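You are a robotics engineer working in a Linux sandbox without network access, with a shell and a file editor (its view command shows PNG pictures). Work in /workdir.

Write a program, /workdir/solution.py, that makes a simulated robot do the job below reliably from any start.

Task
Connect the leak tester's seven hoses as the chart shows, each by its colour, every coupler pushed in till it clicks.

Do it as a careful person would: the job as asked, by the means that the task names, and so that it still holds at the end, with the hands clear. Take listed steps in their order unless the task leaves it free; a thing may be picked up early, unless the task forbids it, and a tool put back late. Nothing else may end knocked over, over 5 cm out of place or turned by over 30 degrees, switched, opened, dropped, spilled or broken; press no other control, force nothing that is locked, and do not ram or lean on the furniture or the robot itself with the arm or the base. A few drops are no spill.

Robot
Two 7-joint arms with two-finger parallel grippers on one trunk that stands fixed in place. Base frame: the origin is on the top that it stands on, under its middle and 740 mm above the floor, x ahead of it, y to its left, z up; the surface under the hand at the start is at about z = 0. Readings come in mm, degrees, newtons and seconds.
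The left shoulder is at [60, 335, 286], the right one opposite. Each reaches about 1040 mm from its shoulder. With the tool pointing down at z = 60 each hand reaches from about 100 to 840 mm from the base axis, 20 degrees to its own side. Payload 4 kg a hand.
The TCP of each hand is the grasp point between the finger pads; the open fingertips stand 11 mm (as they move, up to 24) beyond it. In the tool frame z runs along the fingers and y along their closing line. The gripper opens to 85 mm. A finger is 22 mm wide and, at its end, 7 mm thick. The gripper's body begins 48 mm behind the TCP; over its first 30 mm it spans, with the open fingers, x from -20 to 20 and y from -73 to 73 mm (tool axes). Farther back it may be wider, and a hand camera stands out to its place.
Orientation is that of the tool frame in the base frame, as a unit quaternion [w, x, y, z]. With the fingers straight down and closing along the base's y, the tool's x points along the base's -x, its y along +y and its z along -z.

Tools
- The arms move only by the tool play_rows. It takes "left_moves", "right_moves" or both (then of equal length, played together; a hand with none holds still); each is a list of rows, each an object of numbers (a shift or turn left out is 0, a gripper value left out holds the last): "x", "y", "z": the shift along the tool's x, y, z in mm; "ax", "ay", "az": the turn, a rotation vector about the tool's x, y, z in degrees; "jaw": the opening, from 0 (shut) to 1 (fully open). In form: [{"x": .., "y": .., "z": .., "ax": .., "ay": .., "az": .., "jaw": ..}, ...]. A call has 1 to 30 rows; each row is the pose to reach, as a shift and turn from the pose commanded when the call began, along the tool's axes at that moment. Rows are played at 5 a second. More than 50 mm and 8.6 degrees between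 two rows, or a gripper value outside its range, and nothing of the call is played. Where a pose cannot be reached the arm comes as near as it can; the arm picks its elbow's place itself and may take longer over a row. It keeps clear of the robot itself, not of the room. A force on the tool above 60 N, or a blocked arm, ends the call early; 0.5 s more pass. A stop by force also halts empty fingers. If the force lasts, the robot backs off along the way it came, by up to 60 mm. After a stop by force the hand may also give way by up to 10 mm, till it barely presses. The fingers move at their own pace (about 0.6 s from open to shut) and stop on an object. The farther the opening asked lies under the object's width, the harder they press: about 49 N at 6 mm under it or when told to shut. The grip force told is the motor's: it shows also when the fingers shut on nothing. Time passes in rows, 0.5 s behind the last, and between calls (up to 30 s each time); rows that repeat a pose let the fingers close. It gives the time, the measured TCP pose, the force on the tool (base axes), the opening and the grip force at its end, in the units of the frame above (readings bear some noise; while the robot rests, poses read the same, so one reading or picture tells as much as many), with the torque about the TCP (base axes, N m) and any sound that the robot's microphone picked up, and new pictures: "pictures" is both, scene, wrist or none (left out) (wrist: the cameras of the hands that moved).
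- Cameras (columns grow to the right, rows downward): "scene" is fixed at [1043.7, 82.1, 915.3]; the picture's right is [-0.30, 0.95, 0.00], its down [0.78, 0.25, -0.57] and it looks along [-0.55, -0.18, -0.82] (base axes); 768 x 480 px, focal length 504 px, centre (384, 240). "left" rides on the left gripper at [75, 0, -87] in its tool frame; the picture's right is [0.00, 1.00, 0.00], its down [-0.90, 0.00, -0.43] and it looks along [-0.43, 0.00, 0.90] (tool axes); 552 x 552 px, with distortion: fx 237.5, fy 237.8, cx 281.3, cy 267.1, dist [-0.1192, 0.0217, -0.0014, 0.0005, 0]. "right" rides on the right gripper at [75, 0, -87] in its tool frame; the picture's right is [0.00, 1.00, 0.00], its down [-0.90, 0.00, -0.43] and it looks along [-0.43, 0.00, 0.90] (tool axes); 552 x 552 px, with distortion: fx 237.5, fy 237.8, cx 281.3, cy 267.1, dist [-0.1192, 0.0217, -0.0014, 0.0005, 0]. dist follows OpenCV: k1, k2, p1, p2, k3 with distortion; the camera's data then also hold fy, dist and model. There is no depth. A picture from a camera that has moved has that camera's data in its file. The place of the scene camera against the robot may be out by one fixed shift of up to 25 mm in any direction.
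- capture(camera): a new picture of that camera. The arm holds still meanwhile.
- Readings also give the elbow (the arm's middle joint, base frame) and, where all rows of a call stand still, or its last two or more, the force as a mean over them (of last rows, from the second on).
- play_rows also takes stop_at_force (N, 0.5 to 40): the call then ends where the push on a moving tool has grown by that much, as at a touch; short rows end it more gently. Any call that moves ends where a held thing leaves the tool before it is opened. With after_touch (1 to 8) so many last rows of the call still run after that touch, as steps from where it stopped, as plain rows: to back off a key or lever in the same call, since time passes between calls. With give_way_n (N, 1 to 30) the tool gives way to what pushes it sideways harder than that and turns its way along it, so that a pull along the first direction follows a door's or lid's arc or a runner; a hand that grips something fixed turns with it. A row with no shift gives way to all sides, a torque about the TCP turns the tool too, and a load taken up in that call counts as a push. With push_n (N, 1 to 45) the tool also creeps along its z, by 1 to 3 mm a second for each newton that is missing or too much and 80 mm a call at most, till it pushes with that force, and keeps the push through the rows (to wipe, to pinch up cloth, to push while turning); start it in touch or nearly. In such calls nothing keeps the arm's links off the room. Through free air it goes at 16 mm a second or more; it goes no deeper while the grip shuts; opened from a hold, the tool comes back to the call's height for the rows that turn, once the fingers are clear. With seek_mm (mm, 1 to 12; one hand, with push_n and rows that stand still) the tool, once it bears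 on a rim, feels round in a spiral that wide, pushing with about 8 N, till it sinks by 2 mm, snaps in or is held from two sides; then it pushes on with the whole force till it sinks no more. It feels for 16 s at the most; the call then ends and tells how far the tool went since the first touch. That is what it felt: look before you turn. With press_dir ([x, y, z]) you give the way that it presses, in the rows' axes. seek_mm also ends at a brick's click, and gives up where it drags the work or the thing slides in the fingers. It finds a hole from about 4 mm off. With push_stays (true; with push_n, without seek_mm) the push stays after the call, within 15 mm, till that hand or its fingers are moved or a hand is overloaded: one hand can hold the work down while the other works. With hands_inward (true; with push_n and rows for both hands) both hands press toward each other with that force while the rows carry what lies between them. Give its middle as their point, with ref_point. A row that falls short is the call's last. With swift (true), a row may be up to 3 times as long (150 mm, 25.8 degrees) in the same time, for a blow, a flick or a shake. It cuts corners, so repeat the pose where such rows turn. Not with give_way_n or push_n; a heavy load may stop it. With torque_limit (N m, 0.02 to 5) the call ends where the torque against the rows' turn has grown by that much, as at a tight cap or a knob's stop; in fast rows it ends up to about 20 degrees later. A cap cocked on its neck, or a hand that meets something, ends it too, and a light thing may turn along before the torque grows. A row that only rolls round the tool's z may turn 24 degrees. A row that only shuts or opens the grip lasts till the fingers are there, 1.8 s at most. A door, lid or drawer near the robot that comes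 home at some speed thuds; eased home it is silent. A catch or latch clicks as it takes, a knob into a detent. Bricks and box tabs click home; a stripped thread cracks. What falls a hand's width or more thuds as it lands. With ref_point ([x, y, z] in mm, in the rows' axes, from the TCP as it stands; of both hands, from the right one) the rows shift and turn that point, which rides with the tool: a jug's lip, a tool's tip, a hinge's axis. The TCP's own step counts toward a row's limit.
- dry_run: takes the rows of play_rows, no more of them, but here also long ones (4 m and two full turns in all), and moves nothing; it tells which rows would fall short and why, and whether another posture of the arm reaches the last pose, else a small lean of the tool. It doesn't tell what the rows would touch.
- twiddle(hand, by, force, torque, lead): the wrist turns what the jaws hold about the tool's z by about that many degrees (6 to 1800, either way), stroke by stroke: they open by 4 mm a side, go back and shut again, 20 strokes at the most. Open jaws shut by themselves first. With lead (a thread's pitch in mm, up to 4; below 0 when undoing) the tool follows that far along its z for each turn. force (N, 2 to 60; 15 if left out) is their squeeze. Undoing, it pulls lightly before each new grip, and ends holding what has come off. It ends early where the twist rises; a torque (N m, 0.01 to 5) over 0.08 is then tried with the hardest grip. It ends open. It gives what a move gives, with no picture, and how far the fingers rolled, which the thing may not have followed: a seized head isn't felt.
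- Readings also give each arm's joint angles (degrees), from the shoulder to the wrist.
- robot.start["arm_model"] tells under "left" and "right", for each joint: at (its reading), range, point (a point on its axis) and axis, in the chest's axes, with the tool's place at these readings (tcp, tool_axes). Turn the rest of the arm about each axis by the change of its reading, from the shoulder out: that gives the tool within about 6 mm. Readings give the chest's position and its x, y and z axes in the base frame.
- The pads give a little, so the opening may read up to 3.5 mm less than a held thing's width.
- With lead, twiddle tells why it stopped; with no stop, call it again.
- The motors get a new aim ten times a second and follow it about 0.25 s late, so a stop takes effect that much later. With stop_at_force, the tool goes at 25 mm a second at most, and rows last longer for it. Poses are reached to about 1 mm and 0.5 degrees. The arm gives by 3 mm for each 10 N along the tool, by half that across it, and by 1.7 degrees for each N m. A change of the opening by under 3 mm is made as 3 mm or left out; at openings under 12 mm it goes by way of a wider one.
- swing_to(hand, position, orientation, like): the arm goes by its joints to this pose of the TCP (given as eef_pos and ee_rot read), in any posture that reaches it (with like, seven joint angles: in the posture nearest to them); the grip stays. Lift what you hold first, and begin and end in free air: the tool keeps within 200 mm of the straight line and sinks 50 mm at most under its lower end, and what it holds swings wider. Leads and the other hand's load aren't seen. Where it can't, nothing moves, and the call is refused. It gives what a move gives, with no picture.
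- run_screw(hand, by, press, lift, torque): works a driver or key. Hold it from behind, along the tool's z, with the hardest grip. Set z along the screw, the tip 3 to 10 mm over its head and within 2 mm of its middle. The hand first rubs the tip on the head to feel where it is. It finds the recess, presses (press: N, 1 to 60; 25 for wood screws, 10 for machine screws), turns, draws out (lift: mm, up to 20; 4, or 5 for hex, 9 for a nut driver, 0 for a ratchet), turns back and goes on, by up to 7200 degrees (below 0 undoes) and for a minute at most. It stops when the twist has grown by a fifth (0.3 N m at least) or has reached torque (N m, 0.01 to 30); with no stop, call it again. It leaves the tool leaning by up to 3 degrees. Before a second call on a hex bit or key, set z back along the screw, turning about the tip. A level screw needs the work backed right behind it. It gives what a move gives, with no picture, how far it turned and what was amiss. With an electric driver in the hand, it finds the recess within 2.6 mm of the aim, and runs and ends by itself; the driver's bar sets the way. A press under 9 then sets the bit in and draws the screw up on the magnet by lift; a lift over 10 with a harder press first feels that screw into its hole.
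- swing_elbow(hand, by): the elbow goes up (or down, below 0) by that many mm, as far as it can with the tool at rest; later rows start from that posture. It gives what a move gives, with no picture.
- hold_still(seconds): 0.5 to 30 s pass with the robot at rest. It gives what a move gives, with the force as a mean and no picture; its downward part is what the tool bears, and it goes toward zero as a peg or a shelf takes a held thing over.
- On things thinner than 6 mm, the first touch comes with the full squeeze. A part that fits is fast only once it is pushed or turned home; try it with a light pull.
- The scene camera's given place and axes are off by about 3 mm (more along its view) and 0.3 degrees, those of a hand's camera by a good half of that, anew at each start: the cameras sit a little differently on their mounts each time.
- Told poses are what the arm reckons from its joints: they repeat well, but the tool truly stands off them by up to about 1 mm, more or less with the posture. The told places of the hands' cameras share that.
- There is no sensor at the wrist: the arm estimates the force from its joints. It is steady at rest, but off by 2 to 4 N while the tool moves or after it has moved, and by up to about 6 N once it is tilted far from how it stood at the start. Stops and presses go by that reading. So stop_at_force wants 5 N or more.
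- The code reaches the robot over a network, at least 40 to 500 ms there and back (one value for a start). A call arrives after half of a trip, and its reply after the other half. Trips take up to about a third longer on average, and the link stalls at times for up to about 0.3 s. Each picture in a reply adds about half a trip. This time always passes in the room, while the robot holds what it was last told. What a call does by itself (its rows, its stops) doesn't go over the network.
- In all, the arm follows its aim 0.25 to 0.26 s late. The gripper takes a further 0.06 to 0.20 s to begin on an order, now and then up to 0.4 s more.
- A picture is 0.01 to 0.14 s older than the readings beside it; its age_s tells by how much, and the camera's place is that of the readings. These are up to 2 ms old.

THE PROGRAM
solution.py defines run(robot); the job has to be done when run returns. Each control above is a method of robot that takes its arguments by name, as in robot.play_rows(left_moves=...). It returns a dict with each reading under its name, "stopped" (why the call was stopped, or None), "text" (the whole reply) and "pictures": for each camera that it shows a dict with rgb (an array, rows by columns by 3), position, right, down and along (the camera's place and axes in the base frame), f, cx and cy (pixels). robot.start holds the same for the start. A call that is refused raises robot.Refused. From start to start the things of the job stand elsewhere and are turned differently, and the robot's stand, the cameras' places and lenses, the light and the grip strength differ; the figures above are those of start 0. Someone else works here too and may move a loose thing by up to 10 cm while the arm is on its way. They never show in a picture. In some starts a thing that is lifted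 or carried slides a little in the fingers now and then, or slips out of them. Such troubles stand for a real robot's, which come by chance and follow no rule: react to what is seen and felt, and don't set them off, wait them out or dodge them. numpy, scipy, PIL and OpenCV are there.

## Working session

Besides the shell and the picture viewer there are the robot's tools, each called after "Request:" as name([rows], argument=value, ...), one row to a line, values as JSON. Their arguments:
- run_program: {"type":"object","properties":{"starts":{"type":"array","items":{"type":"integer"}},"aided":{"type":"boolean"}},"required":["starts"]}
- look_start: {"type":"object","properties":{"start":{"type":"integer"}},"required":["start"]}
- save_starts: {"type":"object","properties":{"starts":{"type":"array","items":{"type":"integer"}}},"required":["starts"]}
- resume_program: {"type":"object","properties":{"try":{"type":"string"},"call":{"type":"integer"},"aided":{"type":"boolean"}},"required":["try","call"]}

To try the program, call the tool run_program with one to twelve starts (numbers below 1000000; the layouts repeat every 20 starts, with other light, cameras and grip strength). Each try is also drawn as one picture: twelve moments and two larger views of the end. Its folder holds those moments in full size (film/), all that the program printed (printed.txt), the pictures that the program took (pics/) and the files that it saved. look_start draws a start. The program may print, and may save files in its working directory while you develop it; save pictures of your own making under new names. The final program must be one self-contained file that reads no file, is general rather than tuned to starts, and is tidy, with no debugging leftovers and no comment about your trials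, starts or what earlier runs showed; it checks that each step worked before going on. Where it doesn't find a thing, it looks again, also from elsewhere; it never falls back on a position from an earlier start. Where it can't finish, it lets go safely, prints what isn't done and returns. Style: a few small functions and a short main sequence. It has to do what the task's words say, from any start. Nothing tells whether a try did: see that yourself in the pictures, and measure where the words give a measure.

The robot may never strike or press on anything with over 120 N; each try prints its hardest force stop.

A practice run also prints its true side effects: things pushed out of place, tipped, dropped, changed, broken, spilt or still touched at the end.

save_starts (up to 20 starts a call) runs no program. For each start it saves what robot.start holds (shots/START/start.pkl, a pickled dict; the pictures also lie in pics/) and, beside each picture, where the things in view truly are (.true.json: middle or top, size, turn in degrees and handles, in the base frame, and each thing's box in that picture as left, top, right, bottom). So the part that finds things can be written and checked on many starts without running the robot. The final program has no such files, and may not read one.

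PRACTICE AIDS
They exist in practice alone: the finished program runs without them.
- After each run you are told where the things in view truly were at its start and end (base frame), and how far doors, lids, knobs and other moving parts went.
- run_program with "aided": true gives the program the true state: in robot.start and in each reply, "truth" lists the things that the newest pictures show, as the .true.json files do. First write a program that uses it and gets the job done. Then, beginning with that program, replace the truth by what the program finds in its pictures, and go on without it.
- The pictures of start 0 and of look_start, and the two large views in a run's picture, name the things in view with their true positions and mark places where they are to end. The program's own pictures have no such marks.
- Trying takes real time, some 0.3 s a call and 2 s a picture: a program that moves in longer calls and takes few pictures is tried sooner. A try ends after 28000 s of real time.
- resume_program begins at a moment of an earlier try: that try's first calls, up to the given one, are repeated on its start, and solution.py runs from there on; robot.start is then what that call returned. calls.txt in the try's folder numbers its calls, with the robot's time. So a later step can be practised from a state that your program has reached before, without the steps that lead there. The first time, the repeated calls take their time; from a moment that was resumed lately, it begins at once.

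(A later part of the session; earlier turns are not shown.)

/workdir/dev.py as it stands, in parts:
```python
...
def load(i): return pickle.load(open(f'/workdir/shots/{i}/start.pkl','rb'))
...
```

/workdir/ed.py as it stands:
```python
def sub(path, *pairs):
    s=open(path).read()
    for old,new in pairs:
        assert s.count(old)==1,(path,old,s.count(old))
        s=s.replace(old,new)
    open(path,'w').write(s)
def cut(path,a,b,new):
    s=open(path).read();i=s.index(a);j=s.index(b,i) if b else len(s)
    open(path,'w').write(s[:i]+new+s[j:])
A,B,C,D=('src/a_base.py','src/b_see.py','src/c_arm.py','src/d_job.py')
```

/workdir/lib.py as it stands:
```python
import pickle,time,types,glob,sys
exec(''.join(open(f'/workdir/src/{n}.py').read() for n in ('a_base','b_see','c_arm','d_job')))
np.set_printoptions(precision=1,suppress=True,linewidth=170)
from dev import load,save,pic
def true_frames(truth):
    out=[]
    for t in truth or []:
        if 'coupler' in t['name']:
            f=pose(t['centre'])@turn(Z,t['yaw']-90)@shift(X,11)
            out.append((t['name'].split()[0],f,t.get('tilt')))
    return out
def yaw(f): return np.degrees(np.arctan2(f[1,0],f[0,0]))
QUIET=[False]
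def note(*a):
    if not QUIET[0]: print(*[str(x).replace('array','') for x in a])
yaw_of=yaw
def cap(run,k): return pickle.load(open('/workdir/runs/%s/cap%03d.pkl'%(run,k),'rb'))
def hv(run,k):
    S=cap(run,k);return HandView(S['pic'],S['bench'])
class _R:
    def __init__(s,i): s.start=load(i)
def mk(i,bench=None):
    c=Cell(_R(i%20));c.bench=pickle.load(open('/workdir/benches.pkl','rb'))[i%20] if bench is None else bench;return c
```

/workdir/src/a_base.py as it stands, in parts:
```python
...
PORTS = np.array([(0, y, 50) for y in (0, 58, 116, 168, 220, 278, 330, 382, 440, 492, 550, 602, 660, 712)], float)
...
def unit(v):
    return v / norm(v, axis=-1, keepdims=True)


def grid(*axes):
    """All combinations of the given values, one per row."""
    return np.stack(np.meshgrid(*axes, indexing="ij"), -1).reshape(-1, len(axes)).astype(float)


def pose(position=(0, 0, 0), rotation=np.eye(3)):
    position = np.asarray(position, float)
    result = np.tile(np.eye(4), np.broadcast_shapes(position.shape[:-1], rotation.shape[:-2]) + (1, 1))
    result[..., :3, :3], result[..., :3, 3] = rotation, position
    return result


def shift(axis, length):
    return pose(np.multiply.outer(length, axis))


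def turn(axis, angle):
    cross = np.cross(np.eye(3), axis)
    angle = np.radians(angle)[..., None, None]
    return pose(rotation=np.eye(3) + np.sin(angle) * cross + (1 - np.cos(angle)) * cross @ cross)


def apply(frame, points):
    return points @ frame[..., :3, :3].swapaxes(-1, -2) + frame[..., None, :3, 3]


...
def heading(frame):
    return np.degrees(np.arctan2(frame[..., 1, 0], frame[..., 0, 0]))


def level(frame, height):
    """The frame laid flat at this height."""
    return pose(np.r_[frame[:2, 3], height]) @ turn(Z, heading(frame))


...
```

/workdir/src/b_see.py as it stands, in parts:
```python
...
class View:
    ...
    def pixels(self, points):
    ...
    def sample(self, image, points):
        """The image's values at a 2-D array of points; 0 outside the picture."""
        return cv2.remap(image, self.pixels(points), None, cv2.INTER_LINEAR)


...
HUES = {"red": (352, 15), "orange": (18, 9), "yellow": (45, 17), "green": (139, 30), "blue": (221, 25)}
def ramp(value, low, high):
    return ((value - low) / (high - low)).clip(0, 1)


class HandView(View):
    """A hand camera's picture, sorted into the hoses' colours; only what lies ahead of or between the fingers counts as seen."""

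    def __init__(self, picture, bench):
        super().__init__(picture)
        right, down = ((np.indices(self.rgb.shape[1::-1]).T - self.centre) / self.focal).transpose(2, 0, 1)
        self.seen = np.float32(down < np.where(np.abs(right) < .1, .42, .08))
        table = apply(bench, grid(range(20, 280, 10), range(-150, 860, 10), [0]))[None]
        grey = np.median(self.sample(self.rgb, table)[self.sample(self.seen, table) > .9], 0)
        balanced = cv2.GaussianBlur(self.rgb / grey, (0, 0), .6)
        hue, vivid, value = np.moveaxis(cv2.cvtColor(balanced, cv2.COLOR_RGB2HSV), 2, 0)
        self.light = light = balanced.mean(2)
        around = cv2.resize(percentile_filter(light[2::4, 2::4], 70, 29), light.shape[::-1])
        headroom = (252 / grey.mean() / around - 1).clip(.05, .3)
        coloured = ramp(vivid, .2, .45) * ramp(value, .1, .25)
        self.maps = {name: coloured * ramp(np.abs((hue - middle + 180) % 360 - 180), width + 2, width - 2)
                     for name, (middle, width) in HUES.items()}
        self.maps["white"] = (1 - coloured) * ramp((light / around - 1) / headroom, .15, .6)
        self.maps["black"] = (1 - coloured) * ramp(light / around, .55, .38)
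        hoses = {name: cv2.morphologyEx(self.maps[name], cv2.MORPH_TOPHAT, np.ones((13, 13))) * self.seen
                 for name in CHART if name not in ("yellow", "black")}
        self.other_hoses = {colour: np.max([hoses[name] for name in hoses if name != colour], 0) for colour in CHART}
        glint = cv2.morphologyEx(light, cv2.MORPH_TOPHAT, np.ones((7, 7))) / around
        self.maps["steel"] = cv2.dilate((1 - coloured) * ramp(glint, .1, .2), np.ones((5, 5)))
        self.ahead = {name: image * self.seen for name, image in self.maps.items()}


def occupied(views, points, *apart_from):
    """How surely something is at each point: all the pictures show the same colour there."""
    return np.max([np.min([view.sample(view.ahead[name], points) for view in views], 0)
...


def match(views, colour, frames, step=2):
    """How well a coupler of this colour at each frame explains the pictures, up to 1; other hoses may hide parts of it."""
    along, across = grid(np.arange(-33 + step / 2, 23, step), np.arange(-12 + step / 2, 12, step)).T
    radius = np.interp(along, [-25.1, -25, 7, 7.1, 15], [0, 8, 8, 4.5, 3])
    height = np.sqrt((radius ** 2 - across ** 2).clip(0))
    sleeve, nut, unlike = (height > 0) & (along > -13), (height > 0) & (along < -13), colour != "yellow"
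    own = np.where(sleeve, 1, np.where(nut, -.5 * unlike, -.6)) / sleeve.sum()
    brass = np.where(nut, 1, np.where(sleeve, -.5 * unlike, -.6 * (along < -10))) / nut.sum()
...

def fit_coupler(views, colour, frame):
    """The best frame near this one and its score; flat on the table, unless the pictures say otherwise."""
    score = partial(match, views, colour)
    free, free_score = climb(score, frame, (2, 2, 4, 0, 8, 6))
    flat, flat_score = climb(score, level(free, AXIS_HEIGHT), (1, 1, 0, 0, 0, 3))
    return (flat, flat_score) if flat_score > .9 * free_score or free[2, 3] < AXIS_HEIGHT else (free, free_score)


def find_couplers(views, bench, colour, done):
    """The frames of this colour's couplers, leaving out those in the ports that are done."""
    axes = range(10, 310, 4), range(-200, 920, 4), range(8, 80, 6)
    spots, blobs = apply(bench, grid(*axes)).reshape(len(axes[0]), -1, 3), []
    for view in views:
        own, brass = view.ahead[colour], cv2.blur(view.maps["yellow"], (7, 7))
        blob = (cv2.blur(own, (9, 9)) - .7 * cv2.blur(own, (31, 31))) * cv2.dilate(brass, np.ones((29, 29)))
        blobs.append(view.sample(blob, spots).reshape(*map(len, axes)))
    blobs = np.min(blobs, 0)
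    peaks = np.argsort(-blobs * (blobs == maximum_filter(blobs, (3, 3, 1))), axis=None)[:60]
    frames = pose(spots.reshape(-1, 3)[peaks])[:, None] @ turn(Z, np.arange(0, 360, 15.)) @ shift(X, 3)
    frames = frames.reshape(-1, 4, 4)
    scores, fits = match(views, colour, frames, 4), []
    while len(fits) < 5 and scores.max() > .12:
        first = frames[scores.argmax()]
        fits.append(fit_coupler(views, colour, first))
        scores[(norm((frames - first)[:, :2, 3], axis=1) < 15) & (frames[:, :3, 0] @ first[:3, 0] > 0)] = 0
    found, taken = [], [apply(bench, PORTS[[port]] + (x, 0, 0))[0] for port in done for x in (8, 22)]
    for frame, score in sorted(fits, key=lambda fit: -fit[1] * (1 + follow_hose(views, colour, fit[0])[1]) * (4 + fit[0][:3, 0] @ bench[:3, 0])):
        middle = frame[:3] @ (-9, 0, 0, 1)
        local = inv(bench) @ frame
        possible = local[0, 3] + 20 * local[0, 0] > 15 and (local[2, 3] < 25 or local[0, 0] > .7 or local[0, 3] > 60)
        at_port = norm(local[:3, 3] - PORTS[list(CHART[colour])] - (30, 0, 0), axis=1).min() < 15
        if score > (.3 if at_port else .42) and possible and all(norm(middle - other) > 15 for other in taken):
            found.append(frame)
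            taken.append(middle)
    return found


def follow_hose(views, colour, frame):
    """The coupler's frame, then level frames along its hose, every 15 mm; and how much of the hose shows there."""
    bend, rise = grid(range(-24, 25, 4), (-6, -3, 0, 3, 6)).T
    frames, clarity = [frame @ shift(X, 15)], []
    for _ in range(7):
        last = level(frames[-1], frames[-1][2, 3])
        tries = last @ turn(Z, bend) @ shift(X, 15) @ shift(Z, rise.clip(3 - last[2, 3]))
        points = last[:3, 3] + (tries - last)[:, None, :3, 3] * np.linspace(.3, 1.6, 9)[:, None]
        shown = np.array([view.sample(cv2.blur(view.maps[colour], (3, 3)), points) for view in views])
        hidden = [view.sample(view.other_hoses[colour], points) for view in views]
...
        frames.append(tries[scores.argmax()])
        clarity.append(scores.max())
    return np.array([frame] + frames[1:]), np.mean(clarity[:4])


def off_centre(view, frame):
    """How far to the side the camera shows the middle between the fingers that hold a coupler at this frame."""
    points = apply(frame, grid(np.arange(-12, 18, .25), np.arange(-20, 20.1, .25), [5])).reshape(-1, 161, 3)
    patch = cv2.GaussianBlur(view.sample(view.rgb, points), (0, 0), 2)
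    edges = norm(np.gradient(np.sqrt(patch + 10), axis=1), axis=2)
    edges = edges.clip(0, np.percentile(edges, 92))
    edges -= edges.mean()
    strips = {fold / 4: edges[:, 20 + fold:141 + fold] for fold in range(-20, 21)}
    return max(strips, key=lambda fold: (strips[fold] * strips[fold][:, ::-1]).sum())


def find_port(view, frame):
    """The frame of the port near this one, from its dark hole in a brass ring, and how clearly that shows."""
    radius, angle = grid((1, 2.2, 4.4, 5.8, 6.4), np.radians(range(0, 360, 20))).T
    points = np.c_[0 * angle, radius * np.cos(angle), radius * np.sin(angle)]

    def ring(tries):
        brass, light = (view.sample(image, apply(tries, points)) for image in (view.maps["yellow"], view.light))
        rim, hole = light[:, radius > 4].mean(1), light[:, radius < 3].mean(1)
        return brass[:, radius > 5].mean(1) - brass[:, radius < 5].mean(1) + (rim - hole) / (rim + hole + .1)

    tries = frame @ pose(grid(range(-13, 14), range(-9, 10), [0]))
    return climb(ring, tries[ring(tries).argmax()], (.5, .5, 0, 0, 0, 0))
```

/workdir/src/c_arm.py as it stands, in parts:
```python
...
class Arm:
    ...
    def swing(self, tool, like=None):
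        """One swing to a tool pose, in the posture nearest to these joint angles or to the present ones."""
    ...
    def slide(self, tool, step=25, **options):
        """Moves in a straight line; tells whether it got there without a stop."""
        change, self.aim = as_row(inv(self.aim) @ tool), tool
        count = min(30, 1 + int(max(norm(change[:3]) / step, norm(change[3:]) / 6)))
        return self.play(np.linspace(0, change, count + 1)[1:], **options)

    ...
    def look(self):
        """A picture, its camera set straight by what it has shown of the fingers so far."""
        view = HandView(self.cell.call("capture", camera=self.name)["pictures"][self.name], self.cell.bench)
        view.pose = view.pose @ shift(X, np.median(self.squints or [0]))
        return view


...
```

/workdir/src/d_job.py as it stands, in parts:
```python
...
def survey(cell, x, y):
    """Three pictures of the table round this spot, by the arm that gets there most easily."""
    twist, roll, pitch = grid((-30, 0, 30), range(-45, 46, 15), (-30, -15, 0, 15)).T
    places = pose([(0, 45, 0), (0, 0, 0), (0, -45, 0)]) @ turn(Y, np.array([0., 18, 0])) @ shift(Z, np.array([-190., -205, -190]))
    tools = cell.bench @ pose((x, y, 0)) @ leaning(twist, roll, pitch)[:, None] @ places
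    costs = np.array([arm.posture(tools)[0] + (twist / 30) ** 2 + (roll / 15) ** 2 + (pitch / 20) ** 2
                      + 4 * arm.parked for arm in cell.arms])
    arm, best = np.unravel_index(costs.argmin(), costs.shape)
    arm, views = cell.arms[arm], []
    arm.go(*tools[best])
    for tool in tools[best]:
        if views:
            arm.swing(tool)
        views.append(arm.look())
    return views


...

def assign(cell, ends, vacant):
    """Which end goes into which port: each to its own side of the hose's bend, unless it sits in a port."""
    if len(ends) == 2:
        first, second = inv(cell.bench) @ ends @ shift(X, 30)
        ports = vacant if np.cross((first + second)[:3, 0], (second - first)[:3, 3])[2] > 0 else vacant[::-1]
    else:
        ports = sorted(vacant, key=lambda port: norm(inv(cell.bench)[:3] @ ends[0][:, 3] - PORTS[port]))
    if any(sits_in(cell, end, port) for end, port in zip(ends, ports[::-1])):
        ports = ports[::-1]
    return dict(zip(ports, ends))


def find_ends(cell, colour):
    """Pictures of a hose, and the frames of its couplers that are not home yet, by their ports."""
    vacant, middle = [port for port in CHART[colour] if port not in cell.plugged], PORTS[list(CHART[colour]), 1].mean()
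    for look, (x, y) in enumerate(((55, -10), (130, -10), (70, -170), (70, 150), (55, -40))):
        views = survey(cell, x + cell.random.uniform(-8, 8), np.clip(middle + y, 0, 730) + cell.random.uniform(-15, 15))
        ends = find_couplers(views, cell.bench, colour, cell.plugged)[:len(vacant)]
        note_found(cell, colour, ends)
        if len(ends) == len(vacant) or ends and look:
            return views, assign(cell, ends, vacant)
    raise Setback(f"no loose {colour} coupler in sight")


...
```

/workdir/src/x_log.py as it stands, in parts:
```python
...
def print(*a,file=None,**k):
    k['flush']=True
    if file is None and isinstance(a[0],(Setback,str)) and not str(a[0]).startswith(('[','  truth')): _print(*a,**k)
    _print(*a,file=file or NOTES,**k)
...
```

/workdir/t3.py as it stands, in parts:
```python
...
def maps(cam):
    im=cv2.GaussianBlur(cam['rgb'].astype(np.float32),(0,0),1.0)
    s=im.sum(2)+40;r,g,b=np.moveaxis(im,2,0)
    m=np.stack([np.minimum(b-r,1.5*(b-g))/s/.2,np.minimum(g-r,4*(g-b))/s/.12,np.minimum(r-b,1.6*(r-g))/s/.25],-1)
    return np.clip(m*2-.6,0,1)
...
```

```bash
cd /workdir && cp src/b_see.py old/b_see_v5.py && python - <<'E'
from ed import *
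cut(B,"class HandView(View):","def fit_coupler",'''class HandView(View):
    """A hand camera's picture, sorted into the hoses' colours. The fingers and the plugged couplers count as unseen."""

    def __init__(self, picture, bench, plugged):
        super().__init__(picture)
        right, down = ((np.indices(self.rgb.shape[1::-1]).T - self.centre) / self.focal).transpose(2, 0, 1)
        self.seen = np.float32(down < np.where(np.abs(right) < .1, .42, .08))
        table = apply(bench, grid(range(20, 280, 10), range(-150, 860, 10), [0]))[None]
        grey = np.median(self.sample(self.rgb, table)[self.sample(self.seen, table) > .9], 0)
        balanced = cv2.GaussianBlur(self.rgb / grey, (0, 0), .6)
        hue, vivid, value = np.moveaxis(cv2.cvtColor(balanced, cv2.COLOR_RGB2HSV), 2, 0)
        self.light = light = balanced.mean(2)
        around = cv2.resize(percentile_filter(light[2::4, 2::4], 70, 29), light.shape[::-1])
        headroom = (252 / grey.mean() / around - 1).clip(.05, .3)
        coloured = ramp(vivid, .2, .45) * ramp(value, .1, .25)
        self.maps = {name: coloured * ramp(np.abs((hue - middle + 180) % 360 - 180), width + 2, width - 2)
                     for name, (middle, width) in HUES.items()}
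        self.maps["white"] = (1 - coloured) * ramp((light / around - 1) / headroom, .15, .6)
        self.maps["black"] = (1 - coloured) * ramp(light / around, .55, .38)
        glint = cv2.morphologyEx(light, cv2.MORPH_TOPHAT, np.ones((7, 7))) / around
        self.maps["steel"] = cv2.dilate((1 - coloured) * ramp(glint, .1, .2), np.ones((5, 5)))
        covered = np.zeros_like(self.seen)
        for port in plugged:
            outline = self.pixels(apply(bench, PORTS[port] + grid((0, 33), (-9, 9), (-6, 6))))
            cv2.fillConvexPoly(covered, cv2.convexHull(outline.astype(np.int32)), 1)
        hoses = {name: cv2.morphologyEx(self.maps[name], cv2.MORPH_TOPHAT, np.ones((13, 13))) * self.seen
                 for name in CHART if name not in ("yellow", "black")}
        self.hidden = {colour: np.max([covered] + [hoses[name] for name in hoses if name != colour], 0) for colour in CHART}
        self.ahead = {name: image * self.seen * (1 - covered) for name, image in self.maps.items()}


def occupied(views, points, *apart_from):
    """How surely something is at each point: all the pictures show the same colour there."""
    return np.max([np.min([view.sample(view.ahead[name], points) for view in views], 0)
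                   for name in views[0].maps if name not in apart_from], 0)


def match(views, colour, frames, step=2):
    """How well a coupler of this colour at each frame explains the pictures, up to 1; parts of it may be hidden."""
    along, across = grid(np.arange(-33 + step / 2, 23, step), np.arange(-12 + step / 2, 12, step)).T
    radius = np.interp(along, [-25.1, -25, 7, 7.1, 15], [0, 8, 8, 4.5, 3])
    height = np.sqrt((radius ** 2 - across ** 2).clip(0))
    sleeve, nut, unlike = (height > 0) & (along > -13), (height > 0) & (along < -13), colour != "yellow"
    own = np.where(sleeve, 1, np.where(nut, -.5 * unlike, -.6)) / sleeve.sum()
    brass = np.where(nut, 1, np.where(sleeve, -.5 * unlike, -.6 * (along < -10))) / nut.sum()
    origin, axis, shown, visible = frames[:, None, :3, 3], frames[:, None, :3, 0], 0, 0
    for view in views:
        side = unit(np.cross(view.pose[:3, 3] - origin, axis))
        points = origin + along[:, None] * axis + across[:, None] * side + height[:, None] * np.cross(axis, side)
        shown += np.array([view.sample(view.ahead[colour], points) @ own, view.sample(view.ahead["yellow"], points) @ brass])
        visible += 1 - np.array([own, brass]).clip(0) @ view.sample(view.hidden[colour], points).T
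    return (shown.clip(0) / visible.clip(.65 * len(views))).prod(0) ** (.5 if unlike else 1)


''')
cut(B,"def find_couplers(","def off_centre",'''def follow_hose(views, colour, frame):
    """The coupler's frame, then level frames along its hose, every 15 mm; and how much of the hose shows there."""
    bend, rise = grid(range(-24, 25, 4), (-6, -3, 0, 3, 6)).T
    frames, clarity = [frame @ shift(X, 15)], []
    for _ in range(7):
        last = level(frames[-1], frames[-1][2, 3])
        tries = last @ turn(Z, bend) @ shift(X, 15) @ shift(Z, rise.clip(3 - last[2, 3]))
        points = last[:3, 3] + (tries - last)[:, None, :3, 3] * np.linspace(.3, 1.6, 9)[:, None]
        shown = np.array([view.sample(cv2.blur(view.maps[colour], (3, 3)), points) for view in views])
        hidden = [view.sample(view.hidden[colour], points) for view in views]
        scores = np.minimum(shown.max(0), (shown + hidden).min(0)).mean(1) - (bend / 70) ** 2 - ((rise + 2) / 30) ** 2
        frames.append(tries[scores.argmax()])
        clarity.append(scores.max())
    return np.array([frame] + frames[1:]), np.mean(clarity[:4])


def likely_frames(views, bench, colour):
    """Level frames, headed every way, at the spots where the pictures show a blob of this colour next to brass."""
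    axes = range(10, 310, 4), range(-200, 920, 4), range(8, 80, 6)
    spots, blobs = apply(bench, grid(*axes)).reshape(len(axes[0]), -1, 3), []
    for view in views:
        own, brass = view.ahead[colour], cv2.blur(view.maps["yellow"], (7, 7))
        blob = (cv2.blur(own, (9, 9)) - .7 * cv2.blur(own, (31, 31))) * cv2.dilate(brass, np.ones((29, 29)))
        blobs.append(view.sample(blob, spots).reshape(*map(len, axes)))
    blobs = np.sort(blobs, 0)[:2].mean(0)
    peaks = np.argsort(-blobs * (blobs == maximum_filter(blobs, (3, 3, 1))), axis=None)[:80]
    return (pose(spots.reshape(-1, 3)[peaks])[:, None] @ turn(Z, np.arange(0, 360, 15.)) @ shift(X, 3)).reshape(-1, 4, 4)


def find_couplers(views, bench, colour):
    """The frames of this colour's loose couplers, the surest first."""
    frames = likely_frames(views, bench, colour)
    scores, fits = match(views, colour, frames, 4), []
    for _ in range(6):
        first = frames[scores.argmax()]
        scores[(norm((frames - first)[:, :2, 3], axis=1) < 15) & (frames[:, :3, 0] @ first[:3, 0] > 0)] = 0
        frame, score = fit_coupler(views, colour, first)
        local, clarity = inv(bench) @ frame, follow_hose(views, colour, frame)[1]
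        possible = local[0, 3] + 20 * local[0, 0] > 15 and (local[2, 3] < 25 or local[0, 0] > .7 or local[0, 3] > 60)
        at_port = norm(local[:3, 3] - PORTS[list(CHART[colour])] - (30, 0, 0), axis=1).min() < 15
        note_fit(local, score, clarity, possible)
        if score > (.3 if at_port else .4) and clarity > .25 and possible:
            fits.append((score * (1 + clarity) * (4 + local[0, 0]), frame))
    found = []
    for _, frame in sorted(fits, key=lambda fit: -fit[0]):
        if all(norm((frame - other)[:3] @ (-9, 0, 0, 1)) > 15 for other in found):
            found.append(frame)
    return found


''')
sub(C,('["pictures"][self.name], self.cell.bench)','["pictures"][self.name], self.cell.bench, self.cell.plugged)'))
sub(D,("find_couplers(views, cell.bench, colour, cell.plugged)","find_couplers(views, cell.bench, colour)"),
("assign(cell, ends, vacant)\n    raise","assign(cell, views, colour, ends, vacant)\n    raise"),
("def assign(cell, ends, vacant):","def assign(cell, views, colour, ends, vacant):"),
("inv(cell.bench) @ ends @ shift(X, 30)","(inv(cell.bench) @ follow_hose(views, colour, end)[0][5] for end in ends)"),
("            arm.swing(tool)\n        views.append","            arm.slide(tool, 35)\n        views.append"))
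sub('lib.py',("def hv(run,k):\n    S=cap(run,k);return HandView(S['pic'],S['bench'])","note_fit=lambda *a:None\ndef hv(run,k,pl=()):\n    S=cap(run,k);return HandView(S['pic'],S['bench'],pl)"))
open('src/x_log.py','a').write("\ndef note_fit(*a): pass\n")
E
cat > det.py <<'E'
import lib
from lib import *
import re,multiprocessing as mp
S=pickle.load(open('surveys.pkl','rb'))
def job(o):
    run,a,col,pl,found,ok=o
    F=[];lib.note_fit=lambda l,s,c,p:F.append((l,s,c,p))
    b=cap(run,a)['bench'];views=[hv(run,a+k,pl) for k in (0,2,4)]
    ends=lib.find_couplers(views,b,col)
    return [inv(b)@e for e in ends],F
if __name__=='__main__':
    cols=sys.argv[2].split(',') if len(sys.argv)>2 else list(CHART)
    sel=[o for o in S if o[2] in cols]
    with mp.Pool(2) as p: R=p.map(job,sel)
    pickle.dump(list(zip(sel,R)),open(sys.argv[1],'wb'))
E
cat > detcmp.py <<'E'
from lib import *
import re
R=pickle.load(open(sys.argv[1],'rb'));same=0;SC=[]
fmt=lambda l:'%s y%.0f'%(l[:3,3].round().astype(int),heading(l))
for (run,a,col,pl,found,ok),(ends,F) in R:
    old=[np.array(list(map(float,m[0].split()))+[float(m[1])]) for m in re.findall(r'\[([-\d ]+)\]y(-?\d+)',found)]
    n=2-len(set(CHART[col])&pl);new=ends[:n]
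    info=lambda e:' s%.2f c%.2f'%[f for f in F if np.allclose(f[0],e)][0][1:3]
    hit=[any(norm(o[:3]-e[:3,3])<8 and abs(o[3]-heading(e))<20 for o in old) for e in new]
    SC+=[[f for f in F if np.allclose(f[0],e)][0][1:3] for e,h in zip(new,hit) if h]
    if len(old)==len(new) and all(hit) and len(ends)<=n: same+=1;continue
    print(run[2:].replace('start',''),a,col,'OK' if ok else '','old',re.sub(' +',' ',found),'| new',[re.sub(' +',' ',fmt(e))+info(e) for e in ends])
SC=np.array(SC);print(same,len(R),'score pct',np.percentile(SC[:,0],[0,2,10,50])*100,'clar',np.percentile(SC[:,1],[0,2,10,50])*100)
E
export OMP_NUM_THREADS=1 OPENBLAS_NUM_THREADS=1; time python det.py v/y.pkl yellow; python detcmp.py v/y.pkl | cut -c1-200
```

```text
multiprocessing.pool.RemoteTraceback: 
"""
Traceback (most recent call last):
  File "/workdir/det.py", line 8, in job
    b=cap(run,a)['bench'];views=[hv(run,a+k,pl) for k in (0,2,4)]
                                 ~~^^^^^^^^^^^^
  File "/workdir/lib.py", line 20, in hv
    S=cap(run,k);return HandView(S['pic'],S['bench'],pl)
                        ~~~~~~~~^^^^^^^^^^^^^^^^^^^^^^^^
  File "<string>", line 192, in __init__
cv2.error: OpenCV(4.12.0) :-1: error: (-5:Bad argument) in function 'fillConvexPoly'
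> Overload resolution failed:
>  - Layout of the output array img is incompatible with cv::Mat
>  - Expected Ptr<cv::UMat> for argument 'img'

"""

The above exception was the direct cause of the following exception:

Traceback (most recent call last):
  File "/workdir/det.py", line 14, in <module>
    with mp.Pool(2) as p: R=p.map(job,sel)
                            ~~~~~^^^^^^^^^
cv2.error: OpenCV(4.12.0) :-1: error: (-5:Bad argument) in function 'fillConvexPoly'
> Overload resolution failed:
>  - Layout of the output array img is incompatible with cv::Mat
>  - Expected Ptr<cv::UMat> for argument 'img'


real	0m1.258s
user	0m1.677s
sys	0m0.209s
Traceback (most recent call last):
  File "/workdir/detcmp.py", line 3, in <module>
    R=pickle.load(open(sys.argv[1],'rb'));same=0;SC=[]
                  ~~~~^^^^^^^^^^^^^^^^^^
FileNotFoundError: [Errno 2] No such file or directory: 'v/y.pkl'
```

```bash
cd /workdir && ls && wc -l src/* && cat src/a_base.py
```

```text
__pycache__
benches.pkl
build.sh
caps.py
det.py
detcmp.py
dev.py
ed.py
fake.py
head.py
kin.py
layouts.pkl
lib.py
mkres.py
mont.py
nt.sh
old
p1.py
p2.py
p3.py
p4.py
p5.py
p6.py
p7.py
p8.py
pics
pr.py
q1.py
q2.py
r1.py
r2.py
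r3.py
r4.py
runs
s1.py
sb.sh
shots
snap.py
solution.py
src
start0
surveys.pkl
surveys.py
t1.py
t2.py
t3.py
t4.py
t5.py
t6.py
t7.py
t8.py
t9.py
v
z1.py
z2.py
z3.py
z4.py
z5.py
   95 src/a_base.py
  207 src/b_see.py
  228 src/c_arm.py
  397 src/d_job.py
   43 src/x_exp.py
   43 src/x_log.py
   16 src/x_resume.py
   21 src/x_survey.py
 1050 total
"""Connects the leak tester's seven hoses.

Lengths are in mm, angles in degrees, poses are 4 x 4 matrices in the base frame.
Bench frame: origin on the table under the first port, x out of the tester's face, y along the ports, z up.
Coupler frame: origin on its axis where the sleeve is gripped, x toward the hose.
"""
from functools import partial

import cv2
import numpy as np
from numpy.linalg import inv, norm
from scipy.ndimage import maximum_filter, percentile_filter
from scipy.spatial.transform import Rotation

X, Y, Z = np.eye(3)

# The tester, in the bench frame.
PORTS = np.array([(0, y, 50) for y in (0, 58, 116, 168, 220, 278, 330, 382, 440, 492, 550, 602, 660, 712)], float)
MODULES = {"blue": (90, 246), "green": (414, 518), "orange": (524, 628)}
FIXTURES = np.array([[(-70, -26, 0), (0, 738, 100)],        # body
                     [(-70, -26, 0), (-22, 738, 138)],      # fittings on top
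                     [(-48, 35, 0), (-27, 81, 153)],        # gauge
                     [(-175, 50, 0), (-155, 662, 392)]])    # chart

# The chart: the two ports of each hose.
CHART = {"blue": (0, 2), "white": (1, 3), "black": (4, 5), "green": (6, 8),
         "orange": (7, 10), "yellow": (9, 12), "red": (11, 13)}

AXIS_HEIGHT, NOSE, NIPPLE = 8, 37, 12     # of a coupler: axis over the table, tip ahead of the grip, travel till home
FINGERTIP, OPENING, HOVER, STANDOFF = 23.5, 30, 90, 22


class Setback(Exception):
    """A step did not work; the job goes on from a new look."""


# ---------------------------------------------------------------- geometry

def unit(v):
    return v / norm(v, axis=-1, keepdims=True)


def grid(*axes):
    """All combinations of the given values, one per row."""
    return np.stack(np.meshgrid(*axes, indexing="ij"), -1).reshape(-1, len(axes)).astype(float)


def pose(position=(0, 0, 0), rotation=np.eye(3)):
    position = np.asarray(position, float)
    result = np.tile(np.eye(4), np.broadcast_shapes(position.shape[:-1], rotation.shape[:-2]) + (1, 1))
    result[..., :3, :3], result[..., :3, 3] = rotation, position
    return result


def shift(axis, length):
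    return pose(np.multiply.outer(length, axis))


def turn(axis, angle):
    cross = np.cross(np.eye(3), axis)
    angle = np.radians(angle)[..., None, None]
    return pose(rotation=np.eye(3) + np.sin(angle) * cross + (1 - np.cos(angle)) * cross @ cross)


def apply(frame, points):
    return points @ frame[..., :3, :3].swapaxes(-1, -2) + frame[..., None, :3, 3]


def leaning(twist, roll, pitch):
    """The tool pointing down in a frame, its camera on the +x side, then leant over and twisted."""
    return turn(Z, twist) @ turn(X, roll) @ turn(Y, pitch) @ turn(X, 180)


def heading(frame):
    return np.degrees(np.arctan2(frame[..., 1, 0], frame[..., 0, 0]))


def level(frame, height):
    """The frame laid flat at this height."""
    return pose(np.r_[frame[:2, 3], height]) @ turn(Z, heading(frame))


def as_row(change):
    return np.r_[change[:3, 3], Rotation.from_matrix(change[:3, :3]).as_rotvec(degrees=True)]


def as_pose(rows):
    return pose(rows[..., :3], Rotation.from_rotvec(rows[..., 3:], degrees=True).as_matrix())


def box_gaps(points, boxes):
    """How far each point is from the nearest of these boxes."""
    return np.min([norm(np.maximum(low - points, points - high).clip(0), axis=-1) for low, high in boxes], 0)
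```

```bash
cd /workdir && cat src/b_see.py
```

```text
# ---------------------------------------------------------------- seeing

class View:
    """A picture with its camera."""

    def __init__(self, picture):
        self.rgb = picture["rgb"].astype(np.float32)
        self.pose = pose(picture["position"], np.c_[picture["right"], picture["down"], picture["along"]])
        self.focal = np.array([picture["f"], picture.get("fy", picture["f"])])
        self.centre = np.array([picture["cx"], picture["cy"]])
        self.dist = np.array(picture.get("dist", np.zeros(5)), float)

    def pixels(self, points):
        local = apply(inv(self.pose), points)
        x, y = np.moveaxis(local[..., :2] / local[..., 2:].clip(1), -1, 0).clip(-2, 2)
        k1, k2, p1, p2, k3 = self.dist
        r2 = x * x + y * y
        gain = 1 + r2 * (k1 + r2 * (k2 + r2 * k3))
        bent = [x * gain + 2 * p1 * x * y + p2 * (r2 + 2 * x * x), y * gain + 2 * p2 * x * y + p1 * (r2 + 2 * y * y)]
        return (np.stack(bent, -1) * self.focal + self.centre).astype(np.float32)

    def sample(self, image, points):
        """The image's values at a 2-D array of points; 0 outside the picture."""
        return cv2.remap(image, self.pixels(points), None, cv2.INTER_LINEAR)


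def module_colours(view):
    """How blue, green and orange each pixel is."""
    red, green, blue = np.moveaxis(cv2.GaussianBlur(view.rgb, (0, 0), 1), 2, 0)
    excess = [10 * np.minimum(blue - red, 1.5 * (blue - green)), 16 * np.minimum(green - red, 4 * (green - blue)),
              8 * np.minimum(red - blue, 1.6 * (red - green))]
    return (np.stack(excess, -1) / (red + green + blue + 40)[..., None] - .6).clip(0, 1)


def find_bench(views, guess=None):
    """The bench frame that lays the tester's coloured modules over the pictures, and how well it does."""
    points = np.array([(x, y, z) for y in np.arange(40, 700, 18.) for x, z in ((0, 20), (0, 80), (-12, 100), (-58, 100), (25, 0))])
    inside = [(low < points[:, 1]) & (points[:, 1] < high) & (points[:, 0] <= 0) for low, high in MODULES.values()]
    weights, images = np.where(inside, 1, -.15).T, [module_colours(view) for view in views]

    def best(frames):
        scores = sum((view.sample(image, apply(frames, points)) * weights).sum((1, 2)) for view, image in zip(views, images))
        return frames[scores.argmax()], scores.max()

    middle = shift(Y, PORTS[:, 1].mean())
    if guess is None:
        places = pose(grid(range(200, 800, 25), range(-350, 350, 25), [0]))
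        guess = max((best(places @ turn(Z, yaw) @ inv(middle)) for yaw in range(-120, 121, 6)), key=lambda b: b[1])[0]
    for size in (8, 4, 2, 1):
        x, y, yaw = size * grid(*[range(-3, 4)] * 3).T
        guess, score = best(guess @ middle @ shift(X, x) @ shift(Y, y) @ turn(Z, yaw / 5) @ inv(middle))
    return guess, score


def climb(score, frame, steps, rounds=3):
    """The frame near this one with the highest score; steps are along x, y, z, then about x, y, z."""
    moves = grid(*[(-step, 0, step) if step else [0] for step in steps])
    for scale in np.repeat(.5 ** np.arange(rounds), 2):
        frames = frame @ as_pose(scale * moves)
        scores = score(frames)
        frame = frames[scores.argmax()]
    return frame, scores.max()


HUES = {"red": (352, 15), "orange": (18, 9), "yellow": (45, 17), "green": (139, 30), "blue": (221, 25)}


def ramp(value, low, high):
    return ((value - low) / (high - low)).clip(0, 1)


class HandView(View):
    """A hand camera's picture, sorted into the hoses' colours. The fingers and the plugged couplers count as unseen."""

    def __init__(self, picture, bench, plugged):
        super().__init__(picture)
        right, down = ((np.indices(self.rgb.shape[1::-1]).T - self.centre) / self.focal).transpose(2, 0, 1)
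        self.seen = np.float32(down < np.where(np.abs(right) < .1, .42, .08))
        table = apply(bench, grid(range(20, 280, 10), range(-150, 860, 10), [0]))[None]
        grey = np.median(self.sample(self.rgb, table)[self.sample(self.seen, table) > .9], 0)
        balanced = cv2.GaussianBlur(self.rgb / grey, (0, 0), .6)
        hue, vivid, value = np.moveaxis(cv2.cvtColor(balanced, cv2.COLOR_RGB2HSV), 2, 0)
        self.light = light = balanced.mean(2)
        around = cv2.resize(percentile_filter(light[2::4, 2::4], 70, 29), light.shape[::-1])
        headroom = (252 / grey.mean() / around - 1).clip(.05, .3)
        coloured = ramp(vivid, .2, .45) * ramp(value, .1, .25)
        self.maps = {name: coloured * ramp(np.abs((hue - middle + 180) % 360 - 180), width + 2, width - 2)
                     for name, (middle, width) in HUES.items()}
        self.maps["white"] = (1 - coloured) * ramp((light / around - 1) / headroom, .15, .6)
        self.maps["black"] = (1 - coloured) * ramp(light / around, .55, .38)
        glint = cv2.morphologyEx(light, cv2.MORPH_TOPHAT, np.ones((7, 7))) / around
        self.maps["steel"] = cv2.dilate((1 - coloured) * ramp(glint, .1, .2), np.ones((5, 5)))
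        covered = np.zeros_like(self.seen)
        for port in plugged:
            outline = self.pixels(apply(bench, PORTS[port] + grid((0, 33), (-9, 9), (-6, 6))))
            cv2.fillConvexPoly(covered, cv2.convexHull(outline.astype(np.int32)), 1)
        hoses = {name: cv2.morphologyEx(self.maps[name], cv2.MORPH_TOPHAT, np.ones((13, 13))) * self.seen
                 for name in CHART if name not in ("yellow", "black")}
        self.hidden = {colour: np.max([covered] + [hoses[name] for name in hoses if name != colour], 0) for colour in CHART}
        self.ahead = {name: image * self.seen * (1 - covered) for name, image in self.maps.items()}


def occupied(views, points, *apart_from):
    """How surely something is at each point: all the pictures show the same colour there."""
    return np.max([np.min([view.sample(view.ahead[name], points) for view in views], 0)
                   for name in views[0].maps if name not in apart_from], 0)


def match(views, colour, frames, step=2):
    """How well a coupler of this colour at each frame explains the pictures, up to 1; parts of it may be hidden."""
    along, across = grid(np.arange(-33 + step / 2, 23, step), np.arange(-12 + step / 2, 12, step)).T
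    radius = np.interp(along, [-25.1, -25, 7, 7.1, 15], [0, 8, 8, 4.5, 3])
    height = np.sqrt((radius ** 2 - across ** 2).clip(0))
    sleeve, nut, unlike = (height > 0) & (along > -13), (height > 0) & (along < -13), colour != "yellow"
    own = np.where(sleeve, 1, np.where(nut, -.5 * unlike, -.6)) / sleeve.sum()
    brass = np.where(nut, 1, np.where(sleeve, -.5 * unlike, -.6 * (along < -10))) / nut.sum()
    origin, axis, shown, visible = frames[:, None, :3, 3], frames[:, None, :3, 0], 0, 0
    for view in views:
        side = unit(np.cross(view.pose[:3, 3] - origin, axis))
        points = origin + along[:, None] * axis + across[:, None] * side + height[:, None] * np.cross(axis, side)
        shown += np.array([view.sample(view.ahead[colour], points) @ own, view.sample(view.ahead["yellow"], points) @ brass])
        visible += 1 - np.array([own, brass]).clip(0) @ view.sample(view.hidden[colour], points).T
    return (shown.clip(0) / visible.clip(.65 * len(views))).prod(0) ** (.5 if unlike else 1)


def fit_coupler(views, colour, frame):
    """The best frame near this one and its score; flat on the table, unless the pictures say otherwise."""
    score = partial(match, views, colour)
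    free, free_score = climb(score, frame, (2, 2, 4, 0, 8, 6))
    flat, flat_score = climb(score, level(free, AXIS_HEIGHT), (1, 1, 0, 0, 0, 3))
    return (flat, flat_score) if flat_score > .9 * free_score or free[2, 3] < AXIS_HEIGHT else (free, free_score)


def follow_hose(views, colour, frame):
    """The coupler's frame, then level frames along its hose, every 15 mm; and how much of the hose shows there."""
    bend, rise = grid(range(-24, 25, 4), (-6, -3, 0, 3, 6)).T
    frames, clarity = [frame @ shift(X, 15)], []
    for _ in range(7):
        last = level(frames[-1], frames[-1][2, 3])
        tries = last @ turn(Z, bend) @ shift(X, 15) @ shift(Z, rise.clip(3 - last[2, 3]))
        points = last[:3, 3] + (tries - last)[:, None, :3, 3] * np.linspace(.3, 1.6, 9)[:, None]
        shown = np.array([view.sample(cv2.blur(view.maps[colour], (3, 3)), points) for view in views])
        hidden = [view.sample(view.hidden[colour], points) for view in views]
        scores = np.minimum(shown.max(0), (shown + hidden).min(0)).mean(1) - (bend / 70) ** 2 - ((rise + 2) / 30) ** 2
        frames.append(tries[scores.argmax()])
        clarity.append(scores.max())
    return np.array([frame] + frames[1:]), np.mean(clarity[:4])


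def likely_frames(views, bench, colour):
    """Level frames, headed every way, at the spots where the pictures show a blob of this colour next to brass."""
    axes = range(10, 310, 4), range(-200, 920, 4), range(8, 80, 6)
    spots, blobs = apply(bench, grid(*axes)).reshape(len(axes[0]), -1, 3), []
    for view in views:
        own, brass = view.ahead[colour], cv2.blur(view.maps["yellow"], (7, 7))
        blob = (cv2.blur(own, (9, 9)) - .7 * cv2.blur(own, (31, 31))) * cv2.dilate(brass, np.ones((29, 29)))
        blobs.append(view.sample(blob, spots).reshape(*map(len, axes)))
    blobs = np.sort(blobs, 0)[:2].mean(0)
    peaks = np.argsort(-blobs * (blobs == maximum_filter(blobs, (3, 3, 1))), axis=None)[:80]
    return (pose(spots.reshape(-1, 3)[peaks])[:, None] @ turn(Z, np.arange(0, 360, 15.)) @ shift(X, 3)).reshape(-1, 4, 4)


def find_couplers(views, bench, colour):
    """The frames of this colour's loose couplers, the surest first."""
    frames = likely_frames(views, bench, colour)
    scores, fits = match(views, colour, frames, 4), []
    for _ in range(6):
        first = frames[scores.argmax()]
        scores[(norm((frames - first)[:, :2, 3], axis=1) < 15) & (frames[:, :3, 0] @ first[:3, 0] > 0)] = 0
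        frame, score = fit_coupler(views, colour, first)
        local, clarity = inv(bench) @ frame, follow_hose(views, colour, frame)[1]
        possible = local[0, 3] + 20 * local[0, 0] > 15 and (local[2, 3] < 25 or local[0, 0] > .7 or local[0, 3] > 60)
        at_port = norm(local[:3, 3] - PORTS[list(CHART[colour])] - (30, 0, 0), axis=1).min() < 15
        note_fit(local, score, clarity, possible)
        if score > (.3 if at_port else .4) and clarity > .25 and possible:
            fits.append((score * (1 + clarity) * (4 + local[0, 0]), frame))
    found = []
    for _, frame in sorted(fits, key=lambda fit: -fit[0]):
        if all(norm((frame - other)[:3] @ (-9, 0, 0, 1)) > 15 for other in found):
            found.append(frame)
    return found


def off_centre(view, frame):
    """How far to the side the camera shows the middle between the fingers that hold a coupler at this frame."""
    points = apply(frame, grid(np.arange(-12, 18, .25), np.arange(-20, 20.1, .25), [5])).reshape(-1, 161, 3)
    patch = cv2.GaussianBlur(view.sample(view.rgb, points), (0, 0), 2)
    edges = norm(np.gradient(np.sqrt(patch + 10), axis=1), axis=2)
    edges = edges.clip(0, np.percentile(edges, 92))
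    edges -= edges.mean()
    strips = {fold / 4: edges[:, 20 + fold:141 + fold] for fold in range(-20, 21)}
    return max(strips, key=lambda fold: (strips[fold] * strips[fold][:, ::-1]).sum())


def find_port(view, frame):
    """The frame of the port near this one, from its dark hole in a brass ring, and how clearly that shows."""
    radius, angle = grid((1, 2.2, 4.4, 5.8, 6.4), np.radians(range(0, 360, 20))).T
    points = np.c_[0 * angle, radius * np.cos(angle), radius * np.sin(angle)]

    def ring(tries):
        brass, light = (view.sample(image, apply(tries, points)) for image in (view.maps["yellow"], view.light))
        rim, hole = light[:, radius > 4].mean(1), light[:, radius < 3].mean(1)
        return brass[:, radius > 5].mean(1) - brass[:, radius < 5].mean(1) + (rim - hole) / (rim + hole + .1)

    tries = frame @ pose(grid(range(-13, 14), range(-9, 10), [0]))
    return climb(ring, tries[ring(tries).argmax()], (.5, .5, 0, 0, 0, 0))
```

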